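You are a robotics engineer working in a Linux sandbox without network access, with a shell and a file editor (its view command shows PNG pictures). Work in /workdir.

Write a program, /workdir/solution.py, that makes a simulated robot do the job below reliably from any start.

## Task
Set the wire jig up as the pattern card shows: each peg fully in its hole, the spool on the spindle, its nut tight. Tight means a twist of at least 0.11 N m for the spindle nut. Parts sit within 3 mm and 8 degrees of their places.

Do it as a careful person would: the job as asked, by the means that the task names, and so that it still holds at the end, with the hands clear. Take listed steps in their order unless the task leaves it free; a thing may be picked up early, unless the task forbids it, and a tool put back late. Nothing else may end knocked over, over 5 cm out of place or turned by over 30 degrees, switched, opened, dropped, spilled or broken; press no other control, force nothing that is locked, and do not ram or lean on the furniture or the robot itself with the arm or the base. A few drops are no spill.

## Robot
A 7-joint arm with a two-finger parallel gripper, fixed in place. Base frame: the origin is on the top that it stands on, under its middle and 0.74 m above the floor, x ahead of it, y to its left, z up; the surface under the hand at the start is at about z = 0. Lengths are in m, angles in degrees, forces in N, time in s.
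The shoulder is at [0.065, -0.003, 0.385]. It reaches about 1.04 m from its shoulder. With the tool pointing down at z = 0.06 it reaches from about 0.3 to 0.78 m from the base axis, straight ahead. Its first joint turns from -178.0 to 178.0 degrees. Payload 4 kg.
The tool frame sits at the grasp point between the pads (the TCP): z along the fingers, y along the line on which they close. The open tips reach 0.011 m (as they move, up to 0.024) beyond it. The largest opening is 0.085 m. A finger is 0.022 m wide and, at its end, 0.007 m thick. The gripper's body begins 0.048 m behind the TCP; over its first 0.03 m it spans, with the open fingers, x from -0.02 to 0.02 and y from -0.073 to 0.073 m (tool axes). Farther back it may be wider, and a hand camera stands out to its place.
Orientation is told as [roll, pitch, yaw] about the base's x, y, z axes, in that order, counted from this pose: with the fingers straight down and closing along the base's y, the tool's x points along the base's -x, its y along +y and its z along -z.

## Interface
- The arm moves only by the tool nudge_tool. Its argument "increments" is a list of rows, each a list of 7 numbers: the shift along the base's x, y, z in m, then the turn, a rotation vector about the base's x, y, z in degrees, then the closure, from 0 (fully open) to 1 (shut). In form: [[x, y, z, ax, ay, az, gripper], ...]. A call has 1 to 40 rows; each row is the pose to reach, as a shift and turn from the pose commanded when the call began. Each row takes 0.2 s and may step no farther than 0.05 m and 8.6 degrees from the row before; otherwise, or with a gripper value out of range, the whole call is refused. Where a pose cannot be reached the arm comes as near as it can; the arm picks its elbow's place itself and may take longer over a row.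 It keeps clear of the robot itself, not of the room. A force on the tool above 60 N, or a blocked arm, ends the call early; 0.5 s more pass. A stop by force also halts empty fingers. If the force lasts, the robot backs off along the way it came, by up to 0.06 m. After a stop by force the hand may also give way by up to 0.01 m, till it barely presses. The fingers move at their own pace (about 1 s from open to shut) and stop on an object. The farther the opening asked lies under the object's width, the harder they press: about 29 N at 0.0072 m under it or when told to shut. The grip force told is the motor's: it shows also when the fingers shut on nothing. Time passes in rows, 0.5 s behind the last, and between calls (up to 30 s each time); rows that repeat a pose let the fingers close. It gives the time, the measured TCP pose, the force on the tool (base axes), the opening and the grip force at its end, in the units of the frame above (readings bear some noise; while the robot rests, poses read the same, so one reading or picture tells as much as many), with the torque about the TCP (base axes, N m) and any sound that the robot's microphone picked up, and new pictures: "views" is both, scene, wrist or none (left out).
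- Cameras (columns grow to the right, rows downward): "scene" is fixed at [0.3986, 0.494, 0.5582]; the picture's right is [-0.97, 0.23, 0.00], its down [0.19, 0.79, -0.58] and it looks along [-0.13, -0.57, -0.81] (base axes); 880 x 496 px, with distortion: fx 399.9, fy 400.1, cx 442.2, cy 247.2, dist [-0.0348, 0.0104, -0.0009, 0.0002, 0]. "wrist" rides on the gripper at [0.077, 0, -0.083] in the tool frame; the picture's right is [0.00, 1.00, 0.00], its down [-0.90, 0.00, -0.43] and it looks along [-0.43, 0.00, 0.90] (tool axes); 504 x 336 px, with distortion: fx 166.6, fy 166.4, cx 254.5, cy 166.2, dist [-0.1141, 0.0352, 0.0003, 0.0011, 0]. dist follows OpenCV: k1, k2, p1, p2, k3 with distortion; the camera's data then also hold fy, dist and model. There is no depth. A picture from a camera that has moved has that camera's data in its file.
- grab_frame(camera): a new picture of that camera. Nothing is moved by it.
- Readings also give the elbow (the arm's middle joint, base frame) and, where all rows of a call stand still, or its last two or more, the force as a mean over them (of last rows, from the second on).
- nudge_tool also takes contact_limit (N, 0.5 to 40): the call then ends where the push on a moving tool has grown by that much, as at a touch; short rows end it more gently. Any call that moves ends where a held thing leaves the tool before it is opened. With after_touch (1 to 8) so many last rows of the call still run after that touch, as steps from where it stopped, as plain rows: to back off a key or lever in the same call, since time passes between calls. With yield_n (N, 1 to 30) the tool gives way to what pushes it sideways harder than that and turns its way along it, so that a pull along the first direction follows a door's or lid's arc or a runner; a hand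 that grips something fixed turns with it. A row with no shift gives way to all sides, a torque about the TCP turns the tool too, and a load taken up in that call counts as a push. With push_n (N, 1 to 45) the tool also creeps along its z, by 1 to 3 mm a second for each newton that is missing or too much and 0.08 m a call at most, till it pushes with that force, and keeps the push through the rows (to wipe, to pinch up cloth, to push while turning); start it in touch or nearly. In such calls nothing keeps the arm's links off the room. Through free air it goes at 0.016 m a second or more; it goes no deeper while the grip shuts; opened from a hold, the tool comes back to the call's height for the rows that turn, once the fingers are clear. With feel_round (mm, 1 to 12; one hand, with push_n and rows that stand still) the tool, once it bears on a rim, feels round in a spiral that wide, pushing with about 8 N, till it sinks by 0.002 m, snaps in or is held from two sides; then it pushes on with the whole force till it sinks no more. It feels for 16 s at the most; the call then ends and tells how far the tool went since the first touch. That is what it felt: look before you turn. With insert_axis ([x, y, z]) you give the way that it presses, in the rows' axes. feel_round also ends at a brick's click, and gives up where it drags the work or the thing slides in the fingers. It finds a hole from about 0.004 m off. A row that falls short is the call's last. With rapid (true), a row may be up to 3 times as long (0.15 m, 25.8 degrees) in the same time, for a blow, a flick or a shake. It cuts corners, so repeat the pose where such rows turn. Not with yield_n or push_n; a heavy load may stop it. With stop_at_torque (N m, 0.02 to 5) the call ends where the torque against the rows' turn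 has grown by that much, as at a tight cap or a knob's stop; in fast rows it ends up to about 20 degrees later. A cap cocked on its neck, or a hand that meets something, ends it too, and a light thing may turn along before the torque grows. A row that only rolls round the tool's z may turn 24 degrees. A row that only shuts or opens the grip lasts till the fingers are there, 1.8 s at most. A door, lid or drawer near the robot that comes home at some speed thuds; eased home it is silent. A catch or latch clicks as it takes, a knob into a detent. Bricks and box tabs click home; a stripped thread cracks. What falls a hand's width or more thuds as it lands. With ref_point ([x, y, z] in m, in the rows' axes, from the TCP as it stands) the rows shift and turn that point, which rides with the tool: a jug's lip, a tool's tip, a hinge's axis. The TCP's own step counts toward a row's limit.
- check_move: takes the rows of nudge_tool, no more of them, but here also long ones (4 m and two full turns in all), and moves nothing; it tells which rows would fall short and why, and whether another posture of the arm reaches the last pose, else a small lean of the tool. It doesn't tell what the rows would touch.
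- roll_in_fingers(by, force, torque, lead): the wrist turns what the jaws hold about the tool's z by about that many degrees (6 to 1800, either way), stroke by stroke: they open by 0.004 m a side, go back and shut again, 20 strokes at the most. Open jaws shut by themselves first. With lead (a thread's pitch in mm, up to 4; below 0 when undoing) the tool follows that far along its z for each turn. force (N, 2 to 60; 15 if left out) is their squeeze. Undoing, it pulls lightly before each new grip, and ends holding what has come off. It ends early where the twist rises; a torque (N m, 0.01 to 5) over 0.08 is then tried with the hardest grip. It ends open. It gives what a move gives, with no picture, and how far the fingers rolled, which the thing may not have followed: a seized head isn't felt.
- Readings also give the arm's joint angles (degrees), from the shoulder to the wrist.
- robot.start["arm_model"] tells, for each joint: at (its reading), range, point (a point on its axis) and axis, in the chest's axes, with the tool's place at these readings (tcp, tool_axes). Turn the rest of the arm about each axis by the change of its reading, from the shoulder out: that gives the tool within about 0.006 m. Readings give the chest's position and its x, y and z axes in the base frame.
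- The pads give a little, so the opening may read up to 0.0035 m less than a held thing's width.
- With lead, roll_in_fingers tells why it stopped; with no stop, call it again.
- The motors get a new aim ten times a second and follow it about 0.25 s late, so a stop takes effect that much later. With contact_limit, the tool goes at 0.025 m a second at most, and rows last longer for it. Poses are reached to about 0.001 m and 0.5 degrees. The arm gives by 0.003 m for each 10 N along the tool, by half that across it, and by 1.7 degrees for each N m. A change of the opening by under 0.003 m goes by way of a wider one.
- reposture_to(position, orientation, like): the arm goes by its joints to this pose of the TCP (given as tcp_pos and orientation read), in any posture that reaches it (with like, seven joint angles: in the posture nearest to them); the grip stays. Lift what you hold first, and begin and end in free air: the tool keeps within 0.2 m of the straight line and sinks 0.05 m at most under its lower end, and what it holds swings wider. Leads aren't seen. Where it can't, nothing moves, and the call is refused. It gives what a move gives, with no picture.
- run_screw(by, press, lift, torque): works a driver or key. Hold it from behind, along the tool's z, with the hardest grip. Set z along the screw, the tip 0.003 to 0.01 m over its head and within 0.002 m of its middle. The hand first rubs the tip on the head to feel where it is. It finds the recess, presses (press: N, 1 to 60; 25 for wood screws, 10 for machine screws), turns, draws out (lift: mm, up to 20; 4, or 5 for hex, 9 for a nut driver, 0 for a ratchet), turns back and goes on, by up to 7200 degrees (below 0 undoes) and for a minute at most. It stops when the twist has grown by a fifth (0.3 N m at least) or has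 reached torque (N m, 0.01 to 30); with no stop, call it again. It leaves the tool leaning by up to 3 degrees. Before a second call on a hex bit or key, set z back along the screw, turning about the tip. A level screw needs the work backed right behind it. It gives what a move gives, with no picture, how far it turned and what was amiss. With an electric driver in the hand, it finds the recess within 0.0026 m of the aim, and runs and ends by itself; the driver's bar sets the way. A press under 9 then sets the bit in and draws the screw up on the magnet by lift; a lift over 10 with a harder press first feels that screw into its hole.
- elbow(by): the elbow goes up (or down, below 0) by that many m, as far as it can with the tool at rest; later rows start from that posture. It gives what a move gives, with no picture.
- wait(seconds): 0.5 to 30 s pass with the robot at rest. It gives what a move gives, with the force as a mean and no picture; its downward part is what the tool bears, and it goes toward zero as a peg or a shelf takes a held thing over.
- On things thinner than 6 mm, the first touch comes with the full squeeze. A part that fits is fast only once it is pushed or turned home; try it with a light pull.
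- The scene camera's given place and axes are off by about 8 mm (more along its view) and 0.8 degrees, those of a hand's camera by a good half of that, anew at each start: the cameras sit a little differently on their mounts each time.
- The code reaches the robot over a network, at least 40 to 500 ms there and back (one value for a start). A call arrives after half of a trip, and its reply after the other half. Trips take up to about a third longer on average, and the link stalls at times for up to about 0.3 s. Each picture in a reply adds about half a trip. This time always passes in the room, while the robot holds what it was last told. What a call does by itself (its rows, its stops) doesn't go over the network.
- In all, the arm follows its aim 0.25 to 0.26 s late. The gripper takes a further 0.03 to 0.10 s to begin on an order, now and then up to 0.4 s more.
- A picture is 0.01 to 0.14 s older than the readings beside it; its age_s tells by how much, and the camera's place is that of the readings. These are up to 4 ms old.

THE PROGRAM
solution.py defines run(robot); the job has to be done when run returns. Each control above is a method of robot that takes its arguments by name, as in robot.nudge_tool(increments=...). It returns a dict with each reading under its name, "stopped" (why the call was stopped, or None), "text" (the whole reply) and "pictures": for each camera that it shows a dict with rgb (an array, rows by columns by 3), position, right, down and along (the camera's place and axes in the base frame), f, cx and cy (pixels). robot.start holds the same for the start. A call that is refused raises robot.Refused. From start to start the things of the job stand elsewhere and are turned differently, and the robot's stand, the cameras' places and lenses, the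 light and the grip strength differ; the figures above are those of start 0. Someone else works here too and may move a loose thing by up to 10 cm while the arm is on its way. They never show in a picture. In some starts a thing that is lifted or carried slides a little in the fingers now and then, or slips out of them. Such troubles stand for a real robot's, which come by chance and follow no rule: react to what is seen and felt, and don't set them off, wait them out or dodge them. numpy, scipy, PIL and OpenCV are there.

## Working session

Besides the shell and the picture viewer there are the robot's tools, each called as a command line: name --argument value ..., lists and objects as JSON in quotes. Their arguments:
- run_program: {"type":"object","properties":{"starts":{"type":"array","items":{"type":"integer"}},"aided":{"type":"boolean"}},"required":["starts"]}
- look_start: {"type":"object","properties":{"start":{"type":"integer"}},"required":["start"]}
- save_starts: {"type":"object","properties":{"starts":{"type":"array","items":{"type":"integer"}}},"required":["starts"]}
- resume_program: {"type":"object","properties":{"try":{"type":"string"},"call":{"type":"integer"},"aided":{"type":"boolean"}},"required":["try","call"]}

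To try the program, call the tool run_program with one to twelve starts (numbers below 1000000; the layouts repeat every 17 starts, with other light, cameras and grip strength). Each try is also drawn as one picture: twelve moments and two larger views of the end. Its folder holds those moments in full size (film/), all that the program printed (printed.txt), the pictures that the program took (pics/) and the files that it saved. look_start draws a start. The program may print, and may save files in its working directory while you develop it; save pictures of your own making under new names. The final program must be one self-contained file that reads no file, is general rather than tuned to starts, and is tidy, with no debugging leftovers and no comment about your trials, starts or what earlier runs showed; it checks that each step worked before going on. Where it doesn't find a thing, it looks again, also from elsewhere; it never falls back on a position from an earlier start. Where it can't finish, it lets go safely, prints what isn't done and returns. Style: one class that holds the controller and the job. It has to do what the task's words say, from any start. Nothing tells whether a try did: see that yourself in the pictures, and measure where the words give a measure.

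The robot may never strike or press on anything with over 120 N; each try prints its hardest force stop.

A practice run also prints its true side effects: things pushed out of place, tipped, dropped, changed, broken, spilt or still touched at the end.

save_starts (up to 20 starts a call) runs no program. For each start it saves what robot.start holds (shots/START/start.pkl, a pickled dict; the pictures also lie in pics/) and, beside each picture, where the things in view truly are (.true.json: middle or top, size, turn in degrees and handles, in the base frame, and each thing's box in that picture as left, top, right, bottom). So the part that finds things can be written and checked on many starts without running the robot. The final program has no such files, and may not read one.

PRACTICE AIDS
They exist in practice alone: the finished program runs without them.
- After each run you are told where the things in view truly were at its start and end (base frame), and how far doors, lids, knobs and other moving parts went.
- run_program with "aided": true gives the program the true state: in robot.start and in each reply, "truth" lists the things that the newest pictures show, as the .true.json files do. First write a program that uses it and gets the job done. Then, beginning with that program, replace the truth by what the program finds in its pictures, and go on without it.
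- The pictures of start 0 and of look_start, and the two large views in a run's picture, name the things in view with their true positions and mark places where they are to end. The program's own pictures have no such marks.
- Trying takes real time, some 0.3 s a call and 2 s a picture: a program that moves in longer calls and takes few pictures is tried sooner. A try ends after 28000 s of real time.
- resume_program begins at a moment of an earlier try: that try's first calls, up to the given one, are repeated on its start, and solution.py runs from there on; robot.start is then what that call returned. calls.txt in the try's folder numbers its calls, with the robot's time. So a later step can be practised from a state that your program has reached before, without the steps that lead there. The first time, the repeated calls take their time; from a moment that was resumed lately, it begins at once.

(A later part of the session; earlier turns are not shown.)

```bash
cd /workdir; cat src/p0*; cat src/p1*; cat src/p2*
```

```text
"""Sets the wire jig up as its pattern card shows: pegs, spool and thumb nut.

The hand camera is calibrated on the jig's holes. Each part is measured from several sides just
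before it is picked, stood up in the hand if it lies or leans, and felt into its place.
Lengths are in m, angles in degrees, forces in N.
"""
from contextlib import suppress
from functools import lru_cache, partial
from itertools import chain, combinations, islice, product, takewhile
from types import SimpleNamespace as Record

import cv2
import numpy as np
from scipy import ndimage
from scipy.optimize import least_squares
from scipy.spatial.transform import Rotation

UP = np.array([0.0, 0.0, 1.0])
TOOL_DOWN = np.diag([-1.0, 1.0, -1.0])
WIDE = 0.0853                                   # the fingers' full opening
PAD_HALF, PAD_LENGTH = 0.011, 0.0375
LINK_RADIUS = 0.075                             # of the upper arm and forearm, with a margin
HIGH = 0.38                                     # a height at which the hand clears everything
ROUTE_HEIGHTS = (0.0, 0.10, 0.13, 0.17, 0.22, 0.28, 0.34)
CAMERA = np.array([0.077, 0.0, -0.083])         # the hand camera in the tool frame

# A part is a stack of rods (radius, from, to) along its axis, which points down once it is fitted.
PIN = (0.0023, 0.010, 0.021)
SHAPES = {
    "large former": [(0.014, -0.010, 0.010), PIN],
    "medium former": [(0.010, -0.010, 0.010), PIN],
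    "brass peg": [(0.006, -0.010, 0.010), PIN],
    "spool": [(0.027, -0.011, 0.011)],
    "nut": [(0.0125, -0.005, 0.005), (0.007, 0.005, 0.009)],
}
SIDE_GAP = 0.005                                # between each open finger and a part
SHOVE_GAP = 0.004                               # between the shut fingers and a part before they push it
PITCHES = sorted({sign * pitch for sign in (1, -1)                     # of a part between the pads
                  for pitch in (0, 10, 20, 30, 40, 45, 50, 55, 70, 90, 110, 125, 130, 135, 140, 150, 165, 180)})
WHITE, BLUE, BRASS = range(3)
PAINT = {"large former": WHITE, "spool": WHITE, "medium former": BLUE, "brass peg": BRASS, "nut": BRASS}
LIKELY = 0.36                                   # the score from which a sighting is taken for a part
ROUGH = 0.011                                   # the room kept round a part that is only sighted
PATIENCE, SEARCHES = 14, 7                      # setbacks, and searches, in a row before a part is put off
RIM = 12                                        # points compared along each edge of an outline
PEGS = ("large former", "medium former", "brass peg")

# The jig's frame: the middle hole on the plate's top, x from column A to G, y from row 7 to 1.
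CELLS = [(column, row) for column in range(7) for row in range(7)]
GRID = np.array([[column - 3, 3 - row, 0.0] for column, row in CELLS])
JIG_PITCH, PLATE_HALF, JIG_HEIGHT = 0.020, 0.080, 0.022
SPINDLE = np.array([0.115, 0.020, -0.012])      # its foot
SPINDLE_LENGTH = 0.036
SEATED = (-0.0075, 0.0025)                      # heights felt on a part that is home; the jig may rock
NUT_TORQUE, NUT_LEAD = 0.17, 0.001              # N m; m a turn

# The parts board's frame: its middle on the table, with the rails towards -x.
BOARD_HALF, BOARD_TOP, RAIL_TOP = np.array([0.290, 0.095]), 0.012, 0.026
WALLS = (0.68, 0.44)                            # the room's corner, in which the bench stands
RAILS = [((-0.277, y - 0.0115), (-0.107, y + 0.0115)) for y in (-0.052, 0.0, 0.052)]

# The card's frame: the middle dot of its drawing, x to the right, y up its face.
CARD_PITCH, CARD_LEAN, CARD_MIDDLE = 0.0318, 30.0, 0.1185
CARD_LOW, CARD_HIGH = np.array([-0.144, -0.132]), np.array([0.276, 0.167])


# ---------------------------------------------------------------- geometry

def dot(a, b):
    return np.einsum("...i,...i->...", a, b)[..., None]


def unit(v):
    return v / np.maximum(np.sqrt(dot(v, v)), 1e-12)


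def turn(vector):
    """The rotation matrix of a rotation vector."""
    return cv2.Rodrigues(np.radians(np.asarray(vector, float)))[0]


def turn_between(start, end):
    """The rotation vector that takes one orientation to another."""
    return Rotation.from_matrix(end @ np.swapaxes(start, -1, -2)).as_rotvec(degrees=True)


def angle(a, b):
    return np.degrees(np.arccos(np.clip(np.sum(unit(a) * unit(b), axis=-1), -1, 1)))


def axes_along(z):
    """Some right-handed axes whose third one is z."""
    x = unit(np.cross(np.where(np.abs(z[..., 2:]) < 0.9, UP, [1.0, 0, 0]), z))
    return np.stack([x, np.cross(z, x), z], axis=-1)


def frame(p, R):
    return Record(p=np.array(p, float), R=np.array(R, float))


def to_world(pose, points):
    return np.asarray(points) @ pose.R.T + pose.p


def to_local(pose, points):
    return (np.asarray(points) - pose.p) @ pose.R


def mesh(*ranges):
    """All combinations of the given coordinates, one point a row."""
    return np.stack(np.meshgrid(*ranges, indexing="ij"), axis=-1).reshape(-1, len(ranges))


def box(pose, low, high, margin=0.0):
    low, high = np.array(low), np.array(high)
    return Record(p=to_world(pose, (low + high) / 2), R=pose.R, half=(high - low) / 2, round=False,
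                  margin=margin)


def rod(origin, axis, radius, start, end, margin=0.0):
    return Record(p=origin + axis * (start + end) / 2, R=axes_along(axis), round=True, margin=margin,
                  half=np.array([radius, radius, (end - start) / 2]))


def width_of(kind):
    return 2 * SHAPES[kind][0][0]


def part_solids(part, margin=0.0):
    return [rod(part.p, part.axis, *piece, margin) for piece in SHAPES[part.kind]]


def gap_to(solid, points):
    """The signed distance of points from a box or rod."""
    local = solid.R.T @ (points.reshape(-1, 3) - solid.p).T
    if solid.round:
        local = np.stack([np.sqrt(local[0] ** 2 + local[1] ** 2), local[2]])
    excess = np.abs(local) - solid.half[-len(local):, None]
    gap = np.sqrt(np.sum(np.maximum(excess, 0) ** 2, axis=0)) + np.minimum(excess.max(axis=0), 0)
    return gap.reshape(points.shape[:-1])


def gap_to_any(solids, points):
    """The distance of points from the table or the nearest of the solids' margins."""
    return np.min([points[..., 2]] + [gap_to(solid, points) - solid.margin for solid in solids], axis=0)


def clearance(points, solids, far=0.03):
    """The least distance, up to `far`, of a set of points from the table and the solids' margins."""
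    low, high = points.min(axis=0), points.max(axis=0)
    least = min(far, low[2])
    for solid in solids:
        extent = np.abs(solid.R) @ solid.half + max(least + solid.margin, 0)
        if np.all(solid.p + extent > low) and np.all(solid.p - extent < high):
            least = min(least, gap_to(solid, points).min() - solid.margin)
    return least


def hidden(eye, points, solids):
    """Which points lie behind one of the boxes as seen from eye."""
    blocked = np.zeros(points.shape[:-1], bool)
    for solid in solids:
        start = to_local(solid, eye)
        step = to_local(solid, points) - start + 1e-12
        a, b = (-solid.half - start) / step, (solid.half - start) / step
        enter, leave = np.minimum(a, b).max(axis=-1), np.maximum(a, b).min(axis=-1)
        blocked |= (enter < leave) & (enter < 0.995) & (leave > 0)
    return blocked


def raised(pose, shift):
    return frame(pose.p + shift, pose.R)


def swung(pose, pivot, degrees, sunk=0.0):
    """A pose turned clockwise about a pivot's z axis, and lowered along it."""
    R = turn(-degrees * pivot.R[:, 2])
    return frame(pivot.p + R @ (pose.p - pivot.p) - pivot.R[:, 2] * sunk, R @ pose.R)


def rows_needed(start, end, step=0.042, twist=7.2):
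    return max(np.linalg.norm(end.p - start.p) / step, np.linalg.norm(turn_between(start.R, end.R)) / twist, 1e-6)


def between(start, end, *limits):
    """Evenly spaced poses after start and up to end, no farther apart than the limits."""
    count, twist = np.ceil(rows_needed(start, end, *limits)), turn_between(start.R, end.R)
    return [frame(start.p + (end.p - start.p) * k, turn(twist * k) @ start.R) for k in np.arange(1, count + 1) / count]


def skin(low, high, spacing):
    """Points on the faces of an axis-parallel box."""
    points = mesh(*[np.linspace(a, b, int(np.ceil((b - a) / spacing)) + 1) for a, b in zip(low, high)])
    return points[np.any(np.isclose(points, low) | np.isclose(points, high), axis=1)]


def tube(radius, start, end, spacing):
    """Points on the side of a rod along z."""
    around = np.linspace(0, 2 * np.pi, max(8, int(2 * np.pi * radius / spacing)), endpoint=False)
    a, z = mesh(around, np.linspace(start, end, int((end - start) / spacing) + 2)).T
    return np.c_[radius * np.cos(a), radius * np.sin(a), z]


def part_points(part):
    points = np.vstack([tube(*piece, 0.004) for piece in SHAPES[part.kind]])
    return to_world(frame(part.p, axes_along(part.axis)), points)


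def fingertip(opening):
    """How far the tips reach beyond the TCP: the fingers swing on links."""
    return np.sqrt(0.057 ** 2 - (opening / 2 - 0.005) ** 2) - 0.0328


@lru_cache(maxsize=None)
def hand_pieces(opening):
    """Convex pieces of the fingers and of the rest of the hand, as points in the tool frame."""
    tip, y = fingertip(opening), opening / 2
    finger = [skin((-PAD_HALF, y, tip - PAD_LENGTH), (PAD_HALF, y + 0.007, tip), 0.0037),
              skin((-0.008, y + 0.007, tip - PAD_LENGTH), (0.008, y + 0.013, tip - 0.005), 0.006),
              skin((-0.015, y, tip - 0.056), (0.015, y + 0.028, tip - 0.038), 0.008),
              skin((-0.019, y / 2 + 0.003, tip - 0.078), (0.019, min(y + 0.044, 0.074), tip - 0.054), 0.01)]
    body = [skin((-0.020, -0.074, -0.100), (0.020, 0.074, -0.050), 0.012),
            skin((0.062, -0.016, -0.118), (0.095, 0.016, -0.082), 0.009),
            skin((-0.057, -0.016, -0.125), (-0.030, 0.016, -0.084), 0.009),
            skin((0.030, -0.048, -0.172), (0.082, 0.048, -0.136), 0.018),
            tube(0.039, -0.200, -0.100, 0.016), tube(0.052, -0.360, -0.215, 0.03)]
    return finger + [piece * [1, -1, 1] for piece in finger], body


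@lru_cache(maxsize=None)
def hand_points(opening):
    fingers, body = hand_pieces(opening)
    return np.vstack(fingers), np.vstack(body)


def jig_solids(jig):
    foot = to_world(jig, SPINDLE)
    return [box(jig, (-PLATE_HALF, -PLATE_HALF, -0.012), (PLATE_HALF, PLATE_HALF, 0)),
            box(jig, (-0.083, -0.083, -JIG_HEIGHT), (0.150, 0.083, -0.012)),
            rod(foot, jig.R[:, 2], 0.0045, 0, SPINDLE_LENGTH)]


def board_solids(board):
    return [box(board, (*-BOARD_HALF, 0), (*BOARD_HALF, BOARD_TOP))] + [
        box(board, (*low, BOARD_TOP), (*high, RAIL_TOP)) for low, high in RAILS]


def wall_solids(board):
    return [box(board, (WALLS[0], -2, -1), (2, 2, 2)), box(board, (-2, WALLS[1], -1), (2, 2, 2))]


def card_solid(card, rough=False):
    return box(card, (*CARD_LOW, -0.2), (*CARD_HIGH, 0), margin=0.004 + ROUGH * rough)


def stand_solids():
    base = frame(np.zeros(3), np.eye(3))
    return [box(base, (-0.09, -0.145, 0), (0.13, 0.22, 0.105), margin=0.01),
            rod(np.array([0.06, 0, 0]), UP, 0.05, 0, 0.45, margin=0.02),
            rod(np.array([-0.055, 0.15, 0]), UP, 0.03, 0, 1.0, margin=0.02)]


# ---------------------------------------------------------------- cameras

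def make_view(picture, mount=np.zeros(9), opening=None):
    """A picture with its camera model. `mount` corrects the camera's place, turn and lens."""
    u, _, vt = np.linalg.svd(np.array([picture["right"], picture["down"], picture["along"]]).T)
    view = Record(rgb=np.asarray(picture["rgb"], np.float32), told=frame(picture["position"], u @ vt),
                  lens=np.array([picture["f"], picture.get("fy", picture["f"]), picture["cx"], picture["cy"]]),
                  dist=np.array(picture.get("dist", np.zeros(5)), float), opening=opening, maps={})
    remount(view, mount)
    view.free = np.ones(view.rgb.shape[:2], np.float32)
    if opening is not None:
        view.free -= hand_mask(view, round(opening, 3))
    return view


def remount(view, mount):
    view.p, view.R = to_world(view.told, mount[:3]), view.told.R @ turn(mount[3:6])
    view.focal, view.centre = view.lens[:2] * (1 + mount[6]), view.lens[2:] + mount[7:9]
    return view


def project(view, points):
    """The pixels at which points appear; those far out of sight land far outside the picture."""
    p, R = view.p.astype(points.dtype), view.R.astype(points.dtype)
    x, y, depth = R.T @ (points.reshape(-1, 3) - p).T
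    x, y = (np.clip(across / np.maximum(depth, 1e-4), -5, 5) for across in (x, y))
    k1, k2, p1, p2, k3, fx, fy, cx, cy = np.r_[view.dist, view.focal, view.centre].tolist()
    r2 = x * x + y * y
    k = 1 + r2 * (k1 + r2 * (k2 + r2 * k3)) + 2 * (p1 * y + p2 * x)
    return np.stack([(x * k + p2 * r2) * fx + cx, (y * k + p1 * r2) * fy + cy], axis=-1).reshape(*points.shape[:-1], 2)


def hand_mask(view, opening):
    """Where the hand covers its own camera's picture, with a margin."""
    tilt = np.radians(25.5)
    mounted = np.array([[0, -np.cos(tilt), -np.sin(tilt)], [1, 0, 0], [0, -np.sin(tilt), np.cos(tilt)]])
    camera = Record(p=CAMERA, R=mounted, dist=view.dist, focal=view.lens[:2], centre=view.lens[2:])
    shift = to_local(view.told, view.p)
    camera.p, camera.R = CAMERA + mounted @ shift, mounted @ view.told.R.T @ view.R
    fingers, body = hand_pieces(opening)
    mask = np.zeros(view.rgb.shape[:2], np.uint8)
    for piece in fingers + body[:1]:
        pixels = np.clip(project(camera, piece), -2000, 2000).astype(np.int32)
        cv2.fillConvexPoly(mask, cv2.convexHull(pixels), 1)
    return cv2.dilate(mask, np.ones((7, 7), np.uint8))


def sample(image, pixels):
    """An image's values at any array of pixel positions; zero outside of it."""
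    flat = pixels.reshape(-1, 2).astype(np.float32)
    padded = np.vstack([flat, np.zeros((-len(flat) % 512, 2), np.float32)]).reshape(-1, 512, 2)
    values = cv2.remap(image, padded, None, cv2.INTER_LINEAR, borderMode=cv2.BORDER_CONSTANT)
    return values.reshape(-1, *image.shape[2:])[:len(flat)].reshape(*pixels.shape[:-1], *image.shape[2:])


def sheet(pose, low, high, step):
    """A grid of points in a frame's x-y plane, indexed [x, y]."""
    x, y = (np.arange(a, b + step / 2, step) for a, b in zip(low, high))
    return to_world(pose, mesh(x, y, [0.0])).reshape(len(x), len(y), 3)


# ---------------------------------------------------------------- finding the fixed things

def ramp(values, low, high):
    return np.clip((values - low) / (high - low), 0, 1).astype(np.float32)


def tones(view):
    """Each pixel's log brightness, its green against red, and its green against blue."""
    if "tones" not in view.maps:
        red, green, blue = np.moveaxis(np.log(cv2.GaussianBlur(view.rgb, (0, 0), 0.6) + 4), 2, 0)
        view.maps["tones"] = np.dstack([green, green - red, green - blue])
    return view.maps["tones"]


def overlay(views, points, measure, solids=()):
    """The mean of a measure of the pictures at points in space, and how many pictures show each."""
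    total = count = np.zeros(points.shape[:-1], np.float32)
    for view in views:
        pixels = project(view, points)
        seen = sample(view.free, pixels) * ~hidden(view.p, points, solids)
        total, count = total + seen * sample(measure(view), pixels), count + seen
    return (total / np.maximum(count, 0.5)).astype(np.float32), count


def best_placing(layers, pose, points, size, turns):
    """Slides and turns stencils over maps of a frame's sheet; gives the best score and its frame."""
    step = np.linalg.norm(points[1, 0] - points[0, 0])
    span = np.arange(-int(size / step), int(size / step) + 1, dtype=np.float32) * step
    offsets = mesh(span, span).reshape(len(span), len(span), 2)
    best = -np.inf, None
    for spin in (turn(degrees * UP) for degrees in turns):
        local = offsets @ spin[:2, :2].astype(np.float32)
        score = sum(cv2.filter2D(values, -1, stencil(local).astype(np.float32), borderType=cv2.BORDER_CONSTANT)
                    for values, stencil in layers) * step ** 2
        if score.max() > best[0]:
            best = score.max(), frame(points[np.unravel_index(score.argmax(), score.shape)], pose.R @ spin)
    return best


def inside(points, low, high, blur=0.003):
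    """One within a rectangle and zero outside of it, with a soft edge."""
    (left, front), (right, back), x, y = low, high, points[..., 0], points[..., 1]
    depth = np.minimum(np.minimum(x - left, right - x), np.minimum(y - front, back - y))
    return ramp(depth, -blur / 2, blur / 2)


def felt(view):
    """One on the board's green felt, a little below zero on wood."""
    _, against_red, against_blue = np.moveaxis(tones(view), 2, 0)
    return (ramp(against_red, 0.08, 0.2) * ramp(against_blue, -0.05, 0.05)
            - 0.3 * ramp(-against_red, -0.03, 0.05) * ramp(against_blue, 0.2, 0.3))


def find_board(views, near=None):
    """The parts board's frame, from anywhere on the bench or close to an earlier guess; or None."""
    def stencil(points):
        rails = sum(inside(points, low, high) for low, high in RAILS)
        return 2 * (inside(points, 0.003 - BOARD_HALF, BOARD_HALF - 0.003) - rails) - inside(
            points, -0.03 - BOARD_HALF, BOARD_HALF + 0.03)

    searches = [(0.002, 0.35, np.arange(-3, 3.1, 0.3))]
    if near is None:
        near, searches = frame([0.45, 0, 0], np.eye(3)), [(0.008, 0.8, range(0, 360, 3))] + searches
    near = frame(near.p + UP * BOARD_TOP, near.R)
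    for step, size, turns in searches:
        points = sheet(near, (-size, -size), (size, size), step)
        score, near = best_placing([(overlay(views, points, felt)[0], stencil)], near, points, 0.345, turns)
    return frame(near.p * [1, 1, 0], near.R) if score > 0.025 else None


def neutral(view):
    """One on white, grey and black; zero on wood, felt, brass and blue."""
    _, against_red, against_blue = np.moveaxis(tones(view), 2, 0)
    return ramp(-np.abs(against_red + 0.02), -0.2, -0.12) * ramp(-np.abs(against_blue - 0.05), -0.25, -0.17)


def dots(brightness, step, size):
    """How much darker than all around them the spots of up to the given size are, in a rectified map."""
    width = int(size / step) | 1
    closed = cv2.morphologyEx(brightness, cv2.MORPH_CLOSE, cv2.getStructuringElement(cv2.MORPH_ELLIPSE, (width, width)))
    return closed - brightness


def lattice(points, pitch, blur):
    """A stencil of seven by seven dots, with a ring around each that cancels it."""
    nearest = np.clip(np.round(points[..., :2] / pitch), -3, 3) * pitch
    spread = np.sum((points[..., :2] - nearest) ** 2, axis=-1) / (2 * blur ** 2)
    return np.exp(-spread) - 0.25 * np.exp(-spread / 4)


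def measure_dots(view, pose, pitch, size, solids=()):
    """The lattice places (in the pose's frame) whose dots show plainly, and the pixels of their middles."""
    step = pitch / 40
    around = sheet(frame(np.zeros(3), np.eye(3)), (-14 * step,) * 2, (14 * step,) * 2, step)
    radius = np.linalg.norm(around, axis=-1)
    places, pixels = [], []
    for place in GRID * pitch:
        middle = place
        for _ in range(3):
            patch = project(view, to_world(pose, middle + around))
            level = sample(tones(view)[..., 0], patch)
            rim = (radius > 1.15 * size) & (radius < 1.45 * size)
            slope = np.linalg.lstsq(np.c_[around[rim][:, :2], np.ones(rim.sum())], level[rim], rcond=None)[0]
            dark = around[..., :2] @ slope[:2] + slope[2] - level
            depth = dark[radius < size].max()
            weight = np.maximum(dark - 0.3 * depth, 0) * (radius < 1.15 * size) + 1e-9
            middle = middle + np.tensordot(weight, around, 2) / weight.sum()
        shown = sample(view.free, patch).min() > 0.99 and not hidden(view.p, to_world(pose, middle), solids)
        if shown and depth > 0.12 and dark[rim].std() < 0.2 * depth and np.linalg.norm(middle - place) < 0.3 * pitch:
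            places.append(place)
            pixels.append(project(view, to_world(pose, middle)))
    return np.array(places).reshape(-1, 3), np.array(pixels).reshape(-1, 2)


def nudged(pose, change):
    return frame(to_world(pose, change[:3]), pose.R @ turn(change[3:6]))


def fit_dots(sightings, pose, mount=None):
    """Fits a frame, and the camera's mount if one is given, to (view, places, pixels) sightings.

    Returns the frame, the mount and each sighting's median miss in pixels.
    """
    scale = np.array([1e-3] * 3 + [0.3] * 3 + [1e-3] * 3 + [0.3] * 3 + [0.003, 0.5, 0.5])

    def misses(x):
        x = x * scale[:len(x)]
        return [project(view if mount is None else remount(view, x[6:]), to_world(nudged(pose, x), places)) - pixels
                for view, places, pixels in sightings]

    start = np.zeros(6) if mount is None else np.r_[np.zeros(6), mount] / scale
    x = least_squares(lambda x: np.r_[np.vstack(misses(x)).ravel(), 0.03 * x[6:], 0.01 * x[:6]], start,
                      loss="soft_l1", f_scale=0.3).x
    errors = [np.median(np.linalg.norm(miss, axis=1)) for miss in misses(x)]
    x *= scale[:len(x)]
    return nudged(pose, x), x[6:], errors


def find_jig(view, near, reach, turns, solids=()):
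    """The jig's frame and the sighting of its holes in one picture, searching round a guess; or None."""
    def plate(points):
        return 2 * inside(points, -half, half) - inside(points, -half - 0.015, half + 0.015)

    def tab(points):
        return inside(points, (0.085, -0.07), (0.14, 0.07))

    pose, half = near, np.full(2, PLATE_HALF)
    for step, span, spins in ((0.004, reach, turns), (0.0015, 0.025, np.arange(-5, 5.1, 1))):
        points = sheet(pose, (-0.16 - span,) * 2, (0.16 + span,) * 2, step)
        grey, seen = overlay([view], points, neutral, solids)
        level = sample(tones(view)[..., 0], project(view, points))
        light = ramp(level - np.median(tones(view)[..., 0][view.free > 0]), -0.75, -0.55)
        layers = [(grey * light - 0.5 * (1 - grey * light) * seen.astype(np.float32), plate), (grey * (1 - light), tab)]
        if step < 0.002:
            holes = np.minimum(dots(level, step, 0.011), 0.4) * cv2.erode(seen.astype(np.float32), np.ones((7, 7)))
            layers.append((150 * holes, lambda local: lattice(local, JIG_PITCH, 0.0022)))
        pose = best_placing(layers, pose, points, 0.175, spins)[1]
    for _ in range(2):
        sighting = (view, *measure_dots(view, pose, JIG_PITCH, 0.0045, solids))
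        if len(sighting[1]) < 14:
            return None
        pose, _, errors = fit_dots([sighting], pose)
    return (pose, sighting) if errors[0] < 0.5 and angle(pose.R[:, 2], UP) < 20 else None


def same_jig(one, other):
    """Whether two measurements put the jig in the same place."""
    marks = np.array([SPINDLE, -SPINDLE / 2])
    return np.linalg.norm(to_world(one, marks) - to_world(other, marks), axis=1).max() < 0.004


def fit_mount(sightings, jig):
    """The jig's frame and the camera's mount on which at least four pictures of the holes agree; or None.

    The first fit leaves out pictures in which the holes were matched a row off.
    """
    for chosen in chain(*(combinations(sightings, count) for count in range(len(sightings), 2, -1))):
        pose, mount, errors = fit_dots(chosen, jig, np.zeros(9))
        if max(errors) < 0.6:
            again = [(view, *measure_dots(remount(view, mount), pose, JIG_PITCH, 0.0045)) for view, _, _ in sightings]
            again = [sighting for sighting in again if len(sighting[1]) >= 14]
            if len(again) >= 4:
                pose, mount, errors = fit_dots(again, pose, mount)
                if sorted(errors)[3] < 0.6:
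                    return pose, mount
    return None


def card_frame(board, x, y, yaw):
    return frame(to_world(board, [x, y, CARD_MIDDLE]), board.R @ turn(yaw * UP) @ turn([90 - CARD_LEAN, 0, 0]))


def paper_corner(view, card):
    """How much yellower the bench is than the paper, across the weaker of the card's left and lower edges."""
    along, steps = np.arange(0.012, 0.07, 0.008), []
    for order in ([0, 1, 2], [1, 0, 2]):
        pairs = mesh([-0.009, 0.007], along, [0.0])[:, order].reshape(2, -1, 3) + [*CARD_LOW, 0]
        pixels = project(view, to_world(card, pairs))
        bench, paper = sample(tones(view)[..., 2], pixels)
        steps.append(np.percentile((bench - paper) * (sample(view.free, pixels).min(axis=0) > 0.99), 65))
    return min(steps)


def find_card(view, board):
    """The frame of the card, which leans behind the board, from the dots of its drawing; or None."""
    level = tones(view)[..., 0]
    ring = [np.roll(level, (round(4 * np.sin(a)), round(4 * np.cos(a))), (0, 1)) for a in np.arange(12) * np.pi / 6]
    spots = cv2.GaussianBlur(np.clip(np.min(ring, axis=0) - level, 0, 0.3) * view.free, (0, 0), 1.2)
    shifts, best = np.arange(-0.22, 0.12, 0.003), (-1, None)
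    for y, yaw in product(np.arange(0.14, 0.33, 0.003), np.arange(-24, 25, 1.5)):
        poses = card_frame(board, 0, y, yaw)
        points = to_world(poses, GRID * CARD_PITCH) + shifts[:, None, None] * board.R[:, 0]
        score = np.sqrt(sample(spots, project(view, points))).sum(axis=1)
        best = max(best, (score.max(), (shifts[score.argmax()], y, yaw)))
    pose = card_frame(board, *best[1])
    for _ in range(2):
        sighting = (view, *measure_dots(view, pose, CARD_PITCH, 0.0065))
        if len(sighting[1]) < 18:
            return None
        pose, _, errors = fit_dots([sighting], pose)
        pose = max((raised(pose, pose.R @ cells * CARD_PITCH) for cells in mesh((0, -1, 1), (0, -1, 1), [0])),
                   key=partial(paper_corner, view))
    standing = abs(angle(pose.R[:, 1], UP) - CARD_LEAN) < 6 and abs(pose.p[2] - CARD_MIDDLE) < 0.025
    return pose if errors[0] < 0.5 and standing and paper_corner(view, pose) > 0.1 else None


def read_card(view, card):
    """The kind of peg that the drawing's discs ask for in each cell, or None if it isn't all legible."""
    def pixels(places, offsets):
        return project(view, to_world(card, places[:, None] + offsets))

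    places = GRID * CARD_PITCH
    rings, middles = (pixels(places, tube(radius, 0, 0, 0.003)) for radius in (0.009, 0.001))
    if sample(view.free, rings).min() < 0.99:
        return None
    panel = np.median(sample(tones(view), pixels(places, np.array([[0.5, 0.5, 0]]) * CARD_PITCH)), axis=0)
    inners, outers = (np.median(sample(tones(view), at), axis=1) - panel for at in (middles, rings))
    pattern = {}
    for cell, inner, outer in zip(CELLS, inners, outers):
        if inner[2] < -0.3:
            pattern[cell] = "medium former"
        elif inner[2] > 0.3 and outer[2] > 0.12:
            pattern[cell] = "brass peg"
        elif inner[0] > outer[0] - 0.07:
            pattern[cell] = "large former"
    large = np.array([cell for cell, kind in pattern.items() if kind == "large former"]).reshape(-1, 2)
    crowded = any(np.any(np.abs(large - cell).sum(axis=1) == 1) for cell in pattern)
    return pattern if pattern and not crowded else None
```

```bash
cd /workdir; cat src/p3*; cat src/p6*
```

```text
# ---------------------------------------------------------------- finding the loose parts

def paints(view):
    """How white, blue, brassy and steely each pixel is, judged against the bench's wood."""
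    if "paints" not in view.maps:
        tone = tones(view)
        woody = (np.abs(tone[..., 2] - 0.43) < 0.17) & (np.abs(tone[..., 1] + 0.12) < 0.14) & (view.free > 0)
        wood = np.median(tone[woody], axis=0) if woody.sum() > 500 else np.array([5.1, -0.12, 0.43])
        light, against_red, against_blue = np.moveaxis(tone - wood, 2, 0)
        blue = ramp(-against_blue, 0.55, 0.8)
        steel = ramp(-against_blue, 0.08, 0.22) * ramp(-against_red, -0.36, -0.26) * (1 - blue)
        white = (steel * ramp(against_blue, -0.65, -0.5) * ramp(light, -1.2, -0.8)
                 * (1 - cv2.dilate(blue, np.ones((5, 5)))))
        view.maps["paints"] = np.dstack([white, blue, ramp(against_blue, 0.08, 0.3) * ramp(light, -2.0, -1.0), steel])
    return view.maps["paints"]


def sight_lines(view, every):
    """The direction in which every so manieth pixel looks."""
    height, width = view.free.shape
    pixels = mesh(np.arange(0.0, height, every), np.arange(0.0, width, every))[:, ::-1] + (every - 1) / 2
    flat = cv2.undistortPoints(((pixels - view.centre) / view.focal)[:, None], np.eye(3), view.dist)[:, 0]
    return unit(np.c_[flat, np.ones(len(flat))] @ view.R.T).reshape(-(-height // every), -1, 3)


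def backdrop_free(view, solids):
    """One where the picture shows neither the hand nor one of the solids."""
    rays = sight_lines(view, 2)
    covered = hidden(view.p, view.p + rays * view.p[2] / np.maximum(-rays[..., 2:], 0.1), solids).astype(np.uint8)
    covered = cv2.dilate(covered, np.ones((3, 3), np.uint8))
    return view.free * (1 - cv2.resize(covered, view.free.shape[::-1], interpolation=cv2.INTER_NEAREST))


def disc_mean(values, radius):
    span = np.arange(-int(radius) - 1, int(radius) + 2)
    disc = ramp(radius - np.hypot(*np.meshgrid(span, span)), -0.5, 0.5)
    return cv2.filter2D(values, -1, disc / disc.sum())


def spot_parts(views, pose, low, high, backdrops, blockers, kinds=SHAPES):
    """Rough sightings of parts over a patch of the bench, by the colours on which the pictures agree."""
    step, heights = 0.002, np.arange(0.006, 0.042, 0.004)
    ground = sheet(pose, low, high, step)
    images = [np.dstack([paints(view)[..., :3], np.ones_like(view.free)]) * backdrop_free(view, backdrops)[..., None]
              for view in views]
    scores = {kind: [] for kind in kinds}
    for height in heights:
        points = ground + UP * height
        weights = [np.minimum(0.09 / dot(points - view.p, points - view.p), 2).astype(np.float32) for view in views]
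        total = sum(sample(image, project(view, points)) * weight
                    for view, image, weight in zip(views, images, weights))
        colours = total[..., :3] / (total[..., 3:] + 0.3)
        vacant = np.all([gap_to(solid, points) > 0.002 for solid in blockers], axis=0)
        for kind, layers in scores.items():
            radius, paint = SHAPES[kind][0][0] / step, np.ascontiguousarray(colours[..., PAINT[kind]])
            near, far = radius + 1.5, radius + 4.5
            around = (disc_mean(paint, far) * far ** 2 - disc_mean(paint, near) * near ** 2) / (far ** 2 - near ** 2)
            layers.append((disc_mean(paint, radius * 0.95) - 1.4 * around) * vacant)
    sightings, found = [], []
    for kind, score in scores.items():
        best, level = np.max(score, axis=0), np.argmax(score, axis=0)
        peaks = np.argwhere((best == ndimage.maximum_filter(best, 5)) & (best > 0.22))
        sightings += [Record(kind=kind, p=ground[x, y] + UP * heights[level[x, y]], axis=-UP, margin=ROUGH,
                             score=best[x, y]) for x, y in peaks]
    for part in sorted(sightings, key=lambda part: -part.score):
        radius = SHAPES[part.kind][0][0]
        discs = [project(view, to_world(frame(part.p, axes_along(unit(part.p - view.p))), tube(radius, 0, 0, 0.002)))
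                 for view in views]
        left = sum(sample(image, 0.6 * disc + 0.4 * disc.mean(axis=0)).mean(axis=0)
                   for image, disc in zip(images, discs))
        if left[PAINT[part.kind]] > 0.2 * (left[3] + 0.3) and not any(overlap(part, other) for other in found):
            found.append(part)
            for image, disc in zip(images, discs):
                grown = np.clip(disc + (disc - disc.mean(axis=0)) * 0.006 / radius, -999, 1999).astype(np.int32)
                claimed = cv2.fillConvexPoly(np.zeros(image.shape[:2], np.uint8), grown, 1)
                image[claimed > 0, :3] = 0
    return found


def covered_places(sightings, jig, screens):
    """Places on the jig where something seems to hide the plate's holes or the dark base, the plainest first."""
    span, holes, votes, found = np.arange(-0.076, 0.077, 0.004), GRID * JIG_PITCH, 0, []
    places, ends = to_world(jig, mesh(span, span, [0.012])), to_world(jig, holes)
    for view, shown, _ in sightings:
        due = (sample(view.free, project(view, ends)) > 0.99) & ~hidden(view.p, ends, screens)
        plain = np.linalg.norm(holes[:, None] - shown, axis=2).min(axis=1) < 0.001
        misses = np.linalg.norm(np.cross(places[:, None] - view.p, unit(ends - view.p)), axis=2)
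        votes = votes + ramp(-misses, -0.017, -0.011) @ (due * np.where(plain, -1.5, 1)) / len(sightings)
    base = sheet(raised(jig, -0.012 * UP), (0.09, -0.076), (0.142, 0.076), 0.004)
    light, count = overlay([view for view, _, _ in sightings], base, lambda view: tones(view)[..., 0], screens)
    light = disc_mean(np.maximum(light - np.percentile(np.where(count > 0, light, 9), 20), 0), 2.5)
    places, votes = np.vstack([places, base.reshape(-1, 3) + 0.012 * UP]), np.r_[votes, light.ravel()]
    while len(found) < 6 and votes.max() > 0.25:
        found.append(places[votes.argmax()])
        votes = np.where(np.linalg.norm(places - found[-1], axis=1) < 0.02, 0, votes)
    return found


def overlap(part, other):
    """Whether two rough sightings claim the same place on the bench."""
    return np.linalg.norm((part.p - other.p)[:2]) < 0.4 * (width_of(part.kind) + width_of(other.kind)) + 0.002


def clash(part, other):
    """Whether two measured parts would take up the same room."""
    return min(gap_to(part_solids(a)[0], b.p) for a, b in ((part, other), (other, part))) < 0.003


def outline(piece, eye, middles, axes):
    """A rod's edges as seen from eye, for many poses: points, outward normals and lengths.

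    They come as the near face's far rim, its near rim, the far face's near rim, and the two sides.
    """
    radius, start, end = piece
    middles, half = (middles + axes * (start + end) / 2)[:, None], (end - start) / 2
    ray = unit(middles - eye)
    away = axes[:, None] * np.sign(dot(ray, axes[:, None]) + 1e-12)
    side = unit(np.cross(away, ray + 1e-9))
    back, arc = np.cross(side, away), np.float32((np.arange(RIM) + 0.5) * np.pi / RIM)[:, None]
    rim = np.cos(arc) * side + np.sin(arc) * back
    normal = np.cross(np.cos(arc) * back - np.sin(arc) * side, ray)
    length = np.sqrt(dot(normal, normal))[..., 0] * radius * np.pi / RIM
    normal = unit(normal) * np.sign(dot(normal, rim))
    flank = np.resize(np.float32([1, -1]), (RIM, 1)) * side
    height = arc * 2 / np.pi - 1
    points = [radius * rim - half * away, -radius * rim - half * away, half * away - radius * rim,
              radius * flank + half * height * away]
    lengths = [length] * 3 + [np.broadcast_to(dot(ray, back)[..., 0] * 4 * half / RIM, length.shape)]
    return (middles[:, None] + np.stack(points, axis=1), np.stack([normal, -normal, -normal, flank], axis=1),
            np.stack(lengths, axis=1))


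def likeness(kind, views, middles, axes):
    """How well each of many poses of a part explains the edges and colours in the pictures."""
    head, total = SHAPES[kind][0], 0.0
    framed = np.float32([1, 1, 1, 0] if kind == "spool" else [1, 0, 1, 1])[:, None]
    sharp = np.float32([1, 1, 1, 0] if kind == "spool" else [1, 0.6, 1, 1])[:, None]
    middles, axes = np.float32(middles), np.float32(axes)
    for view in views:
        def edges(piece):
            points, normals, lengths = outline(piece, np.float32(view.p), middles, axes)
            pixels = project(view, points)
            outward = project(view, points + 0.0008 * normals) - pixels
            step = sample(view.cues, pixels - outward) - sample(view.cues, pixels + outward)
            change = np.sqrt(dot(step[..., :3], step[..., :3]))[..., 0]
            return points, pixels, outward, lengths * sample(view.free, pixels), change, step[..., 3]

        _, pixels, outward, lengths, change, colour = edges(head)
        inner, faint = sample(view.paint, pixels - 3 * outward), sample(view.faint, pixels)
        edge = change / (change + 0.25 - 0.19 * faint * inner)
        colour += inner - sample(view.paint, pixels + 3 * outward)
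        colour = colour * sample(view.plain, pixels) + (inner - 0.6) * faint
        score = np.sum(lengths * (sharp * (edge - 0.15) + 0.4 * framed * colour), axis=(1, 2))
        for piece in SHAPES[kind][1:]:
            points, pixels, outward, lengths, change, _ = edges(piece)
            edge = change / (change + 0.25)
            ray = unit(points - np.float32(view.p))
            beyond, slope = dot(points - middles[:, None, None], axes[:, None, None]), dot(ray, axes[:, None, None])
            underside = (middles + axes * head[2])[:, None, None]
            crossing = points - ray * (beyond - head[2]) / np.maximum(slope, 1e-3) - underside
            shown = np.where(slope > 0, ramp(np.sqrt(dot(crossing, crossing)) - head[0], 0, 0.001), 1)[..., 0]
            shown *= ~hidden(view.p, middles + axes * (piece[1] + piece[2]) / 2, view.screens)[:, None, None]
            if piece is PIN:
                lit = ramp(axes[:, 2], -0.4, -0.1)[:, None, None]
                edge -= 0.6 * lit * (1 - sample(view.steel, pixels - 2 * outward))
            score += np.sum((lengths * shown * (edge - 0.2))[:, [0, 2, 3]], axis=(1, 2))
        total = total + score
    return total / (len(views) * (2 * np.pi * head[0] + 2 * (head[2] - head[1])))


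def resting_gap(kind, middles, axes, supports):
    """How far each of many poses of a part hovers over (or, below zero, sinks into) what could bear it."""
    rims = np.vstack([tube(radius, start, end, max(radius / 2, 0.005)) for radius, start, end in SHAPES[kind]])
    points = middles[:, None] + rims @ np.swapaxes(axes_along(axes), 1, 2)
    return gap_to_any(supports, points).min(axis=1)


def climb(score, middles, axes, shifts, tilts, rounds, keep, random):
    """Improves many poses by shrinking random steps, dropping the worse ones as it goes."""
    values = score(middles, axes)
    for k in range(rounds):
        order = np.argsort(-values)[:max(keep, int(len(values) * 0.8))]
        middles, axes, values = middles[order], axes[order], values[order]
        tries, shrink = max(2, 160 // len(values)), 0.07 ** (k / rounds)
        shape = 2, tries, len(values)
        noise = random.normal(size=(*shape, 3)) * random.uniform(0, 1.5, (*shape, 1)) * shrink
        moved, turned = middles + noise[0] * shifts, unit(axes + noise[1] * tilts)
        trial = score(moved.reshape(-1, 3), turned.reshape(-1, 3)).reshape(tries, -1)
        pick = trial.argmax(axis=0), np.arange(len(values))
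        better = (trial[pick] > values)[:, None]
        middles, axes = np.where(better, moved[pick], middles), np.where(better, turned[pick], axes)
        values = np.maximum(values, trial[pick])
    return values.max(), middles[values.argmax()], axes[values.argmax()]


def prepare(views, kind, backdrops, screens):
    """Readies pictures for a kind of part. Against a backdrop, a white part shows by faint edges alone."""
    for view in views:
        view.paint, view.steel = paints(view)[..., PAINT[kind]].copy(), paints(view)[..., 3].copy()
        view.cues = np.dstack([tones(view) * np.float32([0.6, 1.2, 1.0]), view.paint])
        view.plain, view.screens = backdrop_free(view, backdrops), screens
        view.faint = (view.free - view.plain) * (PAINT[kind] == WHITE)


def label_side(middle, axis, views):
    """Above zero if the spool's pink label is on the face that the axis points to, else below."""
    radius, _, half = SHAPES["spool"][0]
    vote = 0.0
    for view in views:
        facing = axis @ unit(view.p - middle)
        face = frame(middle + axis * half * np.sign(facing), axes_along(axis))
        rings = [project(view, to_world(face, tube(share * radius, 0, 0, 0.002))) for share in (0.45, 0.82)]
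        label, rim = (np.median(sample(tones(view)[..., 1], ring)) for ring in rings)
        vote += facing * abs(facing) * (rim - label - 0.08) * sample(view.free, np.vstack(rings)).mean() ** 4
    return vote


def fit_part(guess, views, supports, backdrops, jig, spread=0.003):
    """A part's pose from close pictures. It is taken to stand, lie flat or sit in a hole where that fits as well."""
    kind, random = guess.kind, np.random.default_rng(0)
    supports = [solid for solid in supports if gap_to(solid, guess.p) < 0.045]
    prepare(views, kind, backdrops, [solid for solid in supports if not solid.round])

    def score(middles, axes):
        gap = resting_gap(kind, middles, axes, supports)
        return likeness(kind, views, middles, axes) - 40 * np.maximum(np.abs(gap) - 0.0015, 0)

    axes = unit(random.normal(size=(400, 3)))
    best = climb(score, guess.p + random.normal(size=axes.shape) * spread, axes, 0.003, 0.3, 24, 6, random)
    radius, top, bottom = SHAPES[kind][0][0], -SHAPES[kind][0][1], SHAPES[kind][-1][2]
    floors = {0.0} | {round(solid.p[2] + solid.half[2], 4)
                      for solid in supports if not solid.round and solid.R[2, 2] > 0.9999}
    level = np.array([1.0, 1.0, 0.0])
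    options = [best, climb(score, np.tile(best[1], (12, 1)), np.tile(-best[2], (12, 1)), 0.001, 0.1, 8, 3, random)]
    for floor, (height, axis) in product(floors, ((bottom, -UP), (top, UP), (radius, None))):
        if abs(floor + height - best[1][2]) < 0.008:
            middles = best[1] * level + UP * (floor + height) + random.normal(size=(24, 3)) * level * 0.002
            axes = unit(random.normal(size=(24, 3)) * level) if axis is None else np.tile(axis, (24, 1))
            value, *pose = climb(score, middles, axes, 0.002 * level, 0.3 * level * (axis is None), 12, 3, random)
            options.append((value * 1.08, *pose))
    seats = to_world(jig, GRID * JIG_PITCH + UP * top)
    seats = np.repeat(seats[np.linalg.norm(seats - best[1], axis=1) < 0.02], 6, axis=0)
    if kind in PEGS and len(seats):
        value, *pose = climb(partial(likeness, kind, views), seats, np.tile(-jig.R[:, 2], (len(seats), 1)),
                             0.0007, 0, 8, 3, random)
        options.append((value * 1.08, *pose))
    value, middle, axis = max(options, key=lambda option: option[0])
    if kind == "spool" and label_side(middle, axis, views) > 0:
< truncated lines 249-582 >
....0, solids) > 0.001 and self.posture(pose) for pose in path[::-1]):
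                        return start, shift, on_top
        return None

    # ------------------------------------------------------------ handling

    def carried(self):
        """The held part in the base frame."""
        hand = self.measured()
        return Record(kind=self.held.kind, p=to_world(hand, self.held.p), axis=hand.R @ self.held.axis)

    def touch(self, goal, slow, force=3.0):
        """Goes straight on until it bears on something, the last stretch slowly; tells how far short it is."""
        way, length = unit(goal - self.aim.p), np.linalg.norm(goal - self.aim.p)
        left = np.r_[np.linspace(length, slow, 10)[1:] if length > slow else [],
                     np.linspace(min(slow, length), 0, int(slow / 0.002) + 2)[1:]]
        self.send([frame(goal - way * rest, self.aim.R) for rest in left], contact_limit=force)
        return (goal - self.measured().p) @ way

    def pick(self, part, grip):
        """Grips a part as planned and lifts it."""
        self.set_fingers(grip.opening)
        if not self.reach([grip.above]):
            raise Setback(f"no way to the {part.kind}")
        if seen_at(part, [self.snap()], self.backdrops(PAINT[part.kind])) < (0.18 if self.on_jig(part) else 0.3):
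            raise Setback(f"the {part.kind} is no longer where it was")
        if self.touch(grip.pose.p, 0.008) > 0.003:
            raise Setback(f"the fingers met something beside the {part.kind}")
        self.set_fingers(0)
        if not self.gripping(grip):
            raise Setback(f"the fingers missed the {part.kind}")
        grip.p[::2] = to_local(self.measured(), part.p)[::2]
        self.held, self.loose = grip, [other for other in self.loose if other is not part]
        self.line(grip.above.p)

    def shove(self, part):
        """Pushes or slides a part that can't be gripped where it is to a more open place."""
        plan = self.plan_shove(part)
        self.set_fingers(0)
        if not plan or not self.reach([raised(plan[0], UP * 0.06)]):
            return
        start, shift, on_top = plan
        overshoot = 0.004 * on_top
        if abs(self.touch(start.p - UP * overshoot, 0.012) - overshoot) < 0.003:
            if on_top:
                stroke = [self.aim] * 5 + between(self.aim, raised(self.aim, shift), 0.002)[:35]
                self.send(stroke, push_n=4, insert_axis=(-UP).tolist())
            else:
                self.touch(start.p + shift, 0.002, force=5.0)
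            part.p, part.margin = part.p + (self.measured().p - start.p) * [1, 1, 0], ROUGH
            self.line(self.aim.p + (UP if on_top else -unit(shift)) * 0.003)
        self.line(self.aim.p + UP * 0.06)
        self.settle()

    def let_go(self, up, distance):
        """Opens the fingers a little and draws them back."""
        width, self.held = self.held.width, None
        self.set_fingers(width + 2 * SIDE_GAP)
        self.line(self.aim.p + up * distance)
        self.settle()

    def bring(self, spot):
        """Carries the held part over a spot; returns the hand's pose for setting it down, or None."""
        lift = spot.R[:, 2] * self.hover(spot)
        above = self.reach(raised(pose, lift) for pose in self.placings(self.held, spot, self.obstacles(), 0.0015))
        return above and raised(above, -lift)

    def set_down(self):
        """Puts the held part on a free place of the table."""
        for spot in self.rest_spots(self.carried()):
            pose = self.bring(spot)
            if pose:
                self.touch(pose.p - UP * 0.006, 0.014, force=2.0)
                break
        else:
            self.touch(self.aim.p - UP * min(self.aim.p[2], 0.3), 0.02)
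        part = self.carried()
        self.loose.append(Record(**vars(part), margin=ROUGH, score=1.0))
        self.rests.append(part.p)
        self.let_go(UP, 0.06)

    def line_up(self, slot):
        """Holds the part over a slot, checking by sight where both are; tells whether it got there."""
        for _ in range(3):
            self.open_spots(slot.kind)
            planned = slot.p
            if not self.bring(slot):
                return False
            hand, view = self.aim, self.snap()
            slide = slide_of(self.carried(), view, [hand.R @ self.held.down, -UP]) @ hand.R
            self.held.p = self.held.p + slide * [1, 0, 1]
            self.locate_jig([view])
            self.open_spots(slot.kind)
            if np.linalg.norm(slot.p - planned) < 0.004:
                return bool(self.bring(slot)) if self.aim is not hand or slide.any() else True
        return False

    def insert(self, slot):
        """Feels the held part into a slot and keeps hold of it; tells whether it is in."""
        for spiral in (3, 5, 7):
            if not self.line_up(slot):
                return False
            down, home = -slot.R[:, 2], slot.p - self.aim.R @ self.held.p
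            self.line(home - down * (slot.entry + 0.012), contact_limit=3.0)
            self.settle()
            if self.touch(home + down * 0.004, slot.entry + 0.012) > slot.entry + 0.015:
                self.line(self.aim.p - down * 0.02)
                self.disturbed = True
                return False
            for feeling in (False, True):
                if feeling:
                    self.send([self.aim] * 3, push_n=8, feel_round=spiral, insert_axis=down.tolist())
                if (home - self.measured().p) @ down < slot.rest + min((slot.entry - slot.rest) / 2, 0.006):
                    return True
            self.line(home - down * self.hover(slot))
            self.settle()
        return False

    def screw_down(self, slot, height):
        """Runs the nut down by about a height in strokes about the spindle; tells whether it came tight.

        A stop by torque counts once a slow stroke with a fresh grip has met it too.
        """
        grip, start, up = slot.grip, self.aim, self.jig.R[:, 2]
        pivot, opening = frame(to_world(start, grip.p), self.jig.R), grip.width + 2 * SIDE_GAP
        first, last = self.free_arc(raised(start, -up * height), pivot, grip, self.obstacles(but=slot))
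        sunk, stops = 0.0, 0
        while stops < 2 and sunk < height + 0.0025 and last - first >= 15:
            self.set_fingers(opening)
            now, depth = turn_between(self.aim.R, start.R) @ up, min(sunk, height)
            back = np.linspace(now, first, int(abs(now - first) / 7) + 2)[1:]
            self.send([swung(start, pivot, degrees, depth) for degrees in back])
            self.set_fingers(0)
            if not self.gripping(grip):
                break
            steps = np.linspace(0, 15, 11)[1:] if stops else np.arange(5, last - first + 1, 5)
            stroke = [swung(start, pivot, first + step, min(depth + step / 360 * NUT_LEAD, height)) for step in steps]
            stops = stops + 1 if self.send(stroke, stop_at_torque=NUT_TORQUE) else 0
            sunk += (turn_between(self.aim.R, start.R) @ up - first) / 360 * NUT_LEAD
        self.set_fingers(opening)
        self.line(self.aim.p + up * 0.04)
        return stops == 2

    def is_tight(self, slot):
        """Whether the nut is down and tight; while it is felt on the spindle, it is screwed on further."""
        for _ in range(4):
            height = self.press_home(slot)
            if slot.tight and SEATED[0] < height < SEATED[1]:
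                return True
            self.locate_jig()
            if SEATED[0] < height < slot.entry and slot.grip:
                self.open_spots(slot.kind)
                self.set_fingers(slot.grip.opening)
                height, up = max(height, 0), self.jig.R[:, 2]
                poses = self.placings(slot.grip, slot, self.obstacles(but=slot), 0.0015)
                above = self.reach(raised(pose, up * 0.04) for pose in poses)
                if above and self.touch(above.p + up * (height - 0.04), 0.012) < 0.003:
                    slot.tight = self.screw_down(slot, height)
        return False

    def press_home(self, slot, force=3.0):
        """Presses on a part in its slot from above; tells how much too high it stands (inf if unknown)."""
        opening, up = {"spool": 0.040, "nut": 0.012}.get(slot.kind, 0.0), self.jig.R[:, 2]
        radius, top, _ = SHAPES[slot.kind][0]
        self.set_fingers(opening)
        spin, poses = self.polar(self.aim)[5], []
        for lean, yaw in product((0, 10, -10, 20, -20), range(0, 360, 10)):
            R = self.jig.R @ turn(yaw * UP) @ TOOL_DOWN @ turn([0, lean, 0])
            height = 0.03 - top + min(radius, PAD_HALF) * np.tan(np.radians(abs(lean)))
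            pose = frame(to_world(self.jig, slot.place) + up * height - R[:, 2] * fingertip(opening), R)
            poses.append((40 * abs(lean) + abs(self.polar(pose)[5] - spin), pose))
        solids = self.obstacles(but=slot)
        above = self.reach(pose for _, pose in sorted(poses, key=lambda entry: entry[0])
                           if self.posture(pose) and self.room(raised(pose, -up * 0.035), solids) > 0)
        if not above:
            return np.inf
        height = self.touch(above.p - up * 0.04, 0.025, force) - 0.010
        self.line(above.p)
        self.settle()
        return height

    def is_seated(self, slot):
        """Whether a part is felt to be fully home; in doubt the jig is measured anew for a firmer press."""
        if not SEATED[0] < self.press_home(slot) < SEATED[1]:
            self.locate_jig()
            return SEATED[0] < self.press_home(slot, force=7.0) < SEATED[1]
        return True

    def fit(self, part):
        """Takes a measured part to its slot or, where no grip allows that, sets it down in a better way."""
        slots, part.score = self.open_spots(part.kind), LIKELY
        for slot in slots:
            x, y, z = to_local(slot, part.p)
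            if np.hypot(x, y) < 0.004 and z < slot.rest + 0.004 and angle(part.axis, -UP) < 25:
                self.loose, self.unchecked = [other for other in self.loose if other is not part], slot
                return
        for spot in slots + self.rest_spots(part):
            grip = self.plan_pick(part, spot)
            if grip:
                break
        else:
            if part.kind in self.stuck:
                self.shove(part)
            self.stuck.add(part.kind)
            raise Setback(f"no grip was found on the {part.kind}")
        spot.grip, spot.tight = grip, False
        self.pick(part, grip)
        if not spot.name:
            self.set_down()
            self.setbacks += 1
            return
        if not self.insert(spot):
            raise Setback(f"{spot.name}: it did not go in")
        self.unchecked = spot
        if spot.kind == "nut":
            self.held = None
            spot.tight = self.screw_down(spot, spot.rest)
        else:
            self.let_go(spot.R[:, 2], 0.04)

    def check(self):
        """Makes sure of the part that was last let go in its slot; if it isn't there, looks for it nearby."""
        slot = self.unchecked
        slot.filled = self.is_tight(slot) if slot.kind == "nut" else self.is_seated(slot)
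        self.unchecked = None
        if slot.filled:
            self.setbacks = self.searches = 0
            self.stuck.clear()
        else:
            self.disturbed = True
            raise Setback(f"{slot.name}: it does not sit as it should")

    def recover(self):
        """Gets the hand empty and clear of the parts."""
        with suppress(Setback, self.robot.Refused):
            if self.held:
                self.line(self.aim.p + UP * np.clip(0.1 - self.aim.p[2], 0, 0.06))
                self.set_down()
        self.held = None
        self.set_fingers(min(self.reading["gripper_width"] + 0.01, WIDE))
        self.line(self.aim.p + UP * np.clip(0.13 - self.aim.p[2], 0, 0.12))

    # ------------------------------------------------------------ the job

    def review(self):
        """Looks the finished jig over, and feels for every part that doesn't show plainly."""
        self.set_fingers(WIDE)
        self.locate_jig()
        views = list(self.looks(to_world(self.jig, [0.03, 0, 0.02]), 3, (0.17, 0.2, 0.23), [(12, 0)], (10, 35)))
        for slot in self.slots:
            if slot.filled and (not views or seen_at(self.seated(slot), views, []) < 0.3):
                slot.filled = self.is_seated(slot)

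    def next_kinds(self):
        """The kinds of part whose turn it is: pegs, spool, nut, and then once more those that were put off."""
        for times in (0, 1):
            kinds = [kind for kind in self.missing() if self.put_off.count(kind) == times]
            if kinds:
                return set(kinds) & set(PEGS) or {kinds[0]}
        return set()

    def step(self):
        """Does the next piece of the job; tells whether there is more to do."""
        if not self.slots:
            self.find_fixtures()
            self.survey()
        if self.unchecked:
            self.check()
        kinds = self.next_kinds()
        if not kinds:
            self.review()
            return bool(self.next_kinds())
        candidates = [part for part in self.loose if part.kind in kinds] or [
            part for part in self.loose if part.margin == ROUGH and PAINT[part.kind] in map(PAINT.get, kinds)]
        if candidates and not self.disturbed:
            rough = max(candidates, key=lambda part: part.score + (part.score > LIKELY and self.on_jig(part)))
            part = self.inspect(rough)
            if part and part.kind in kinds:
                self.fit(part)
        else:
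            self.locate_jig()
            self.survey(wide=self.searches % 2 == 1 and not self.disturbed)
            self.survey_jig()
            self.searches, self.disturbed = self.searches + (not self.disturbed), False
        return True

    def run(self):
        """Works through the job, leaves the hand clear of the jig and prints what is not done."""
        for _ in range(150):
            try:
                if not self.step():
                    break
            except (Setback, self.robot.Refused, ValueError, cv2.error) as setback:
                print(f"Setback: {setback}.")
                self.setbacks += 1
                self.disturbed |= self.setbacks % 4 == 0
                self.recover()
            if self.setbacks >= PATIENCE or self.searches >= SEARCHES:
                kinds = self.next_kinds()
                if not kinds:
                    break
                self.put_off += [*kinds, "nut"] if "spool" in kinds else kinds
                self.setbacks, self.searches, self.unchecked = 0, 0, None
        self.recover()
        self.glide_to(raised(self.aim, UP * 0.1))
        undone = [slot.name for slot in self.slots if not slot.filled] if self.slots else ["everything"]
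        print("Not done: " + "; ".join(undone) if undone else "The jig is set up as the card shows.")


def run(robot):
    JigSetter(robot).run()
```

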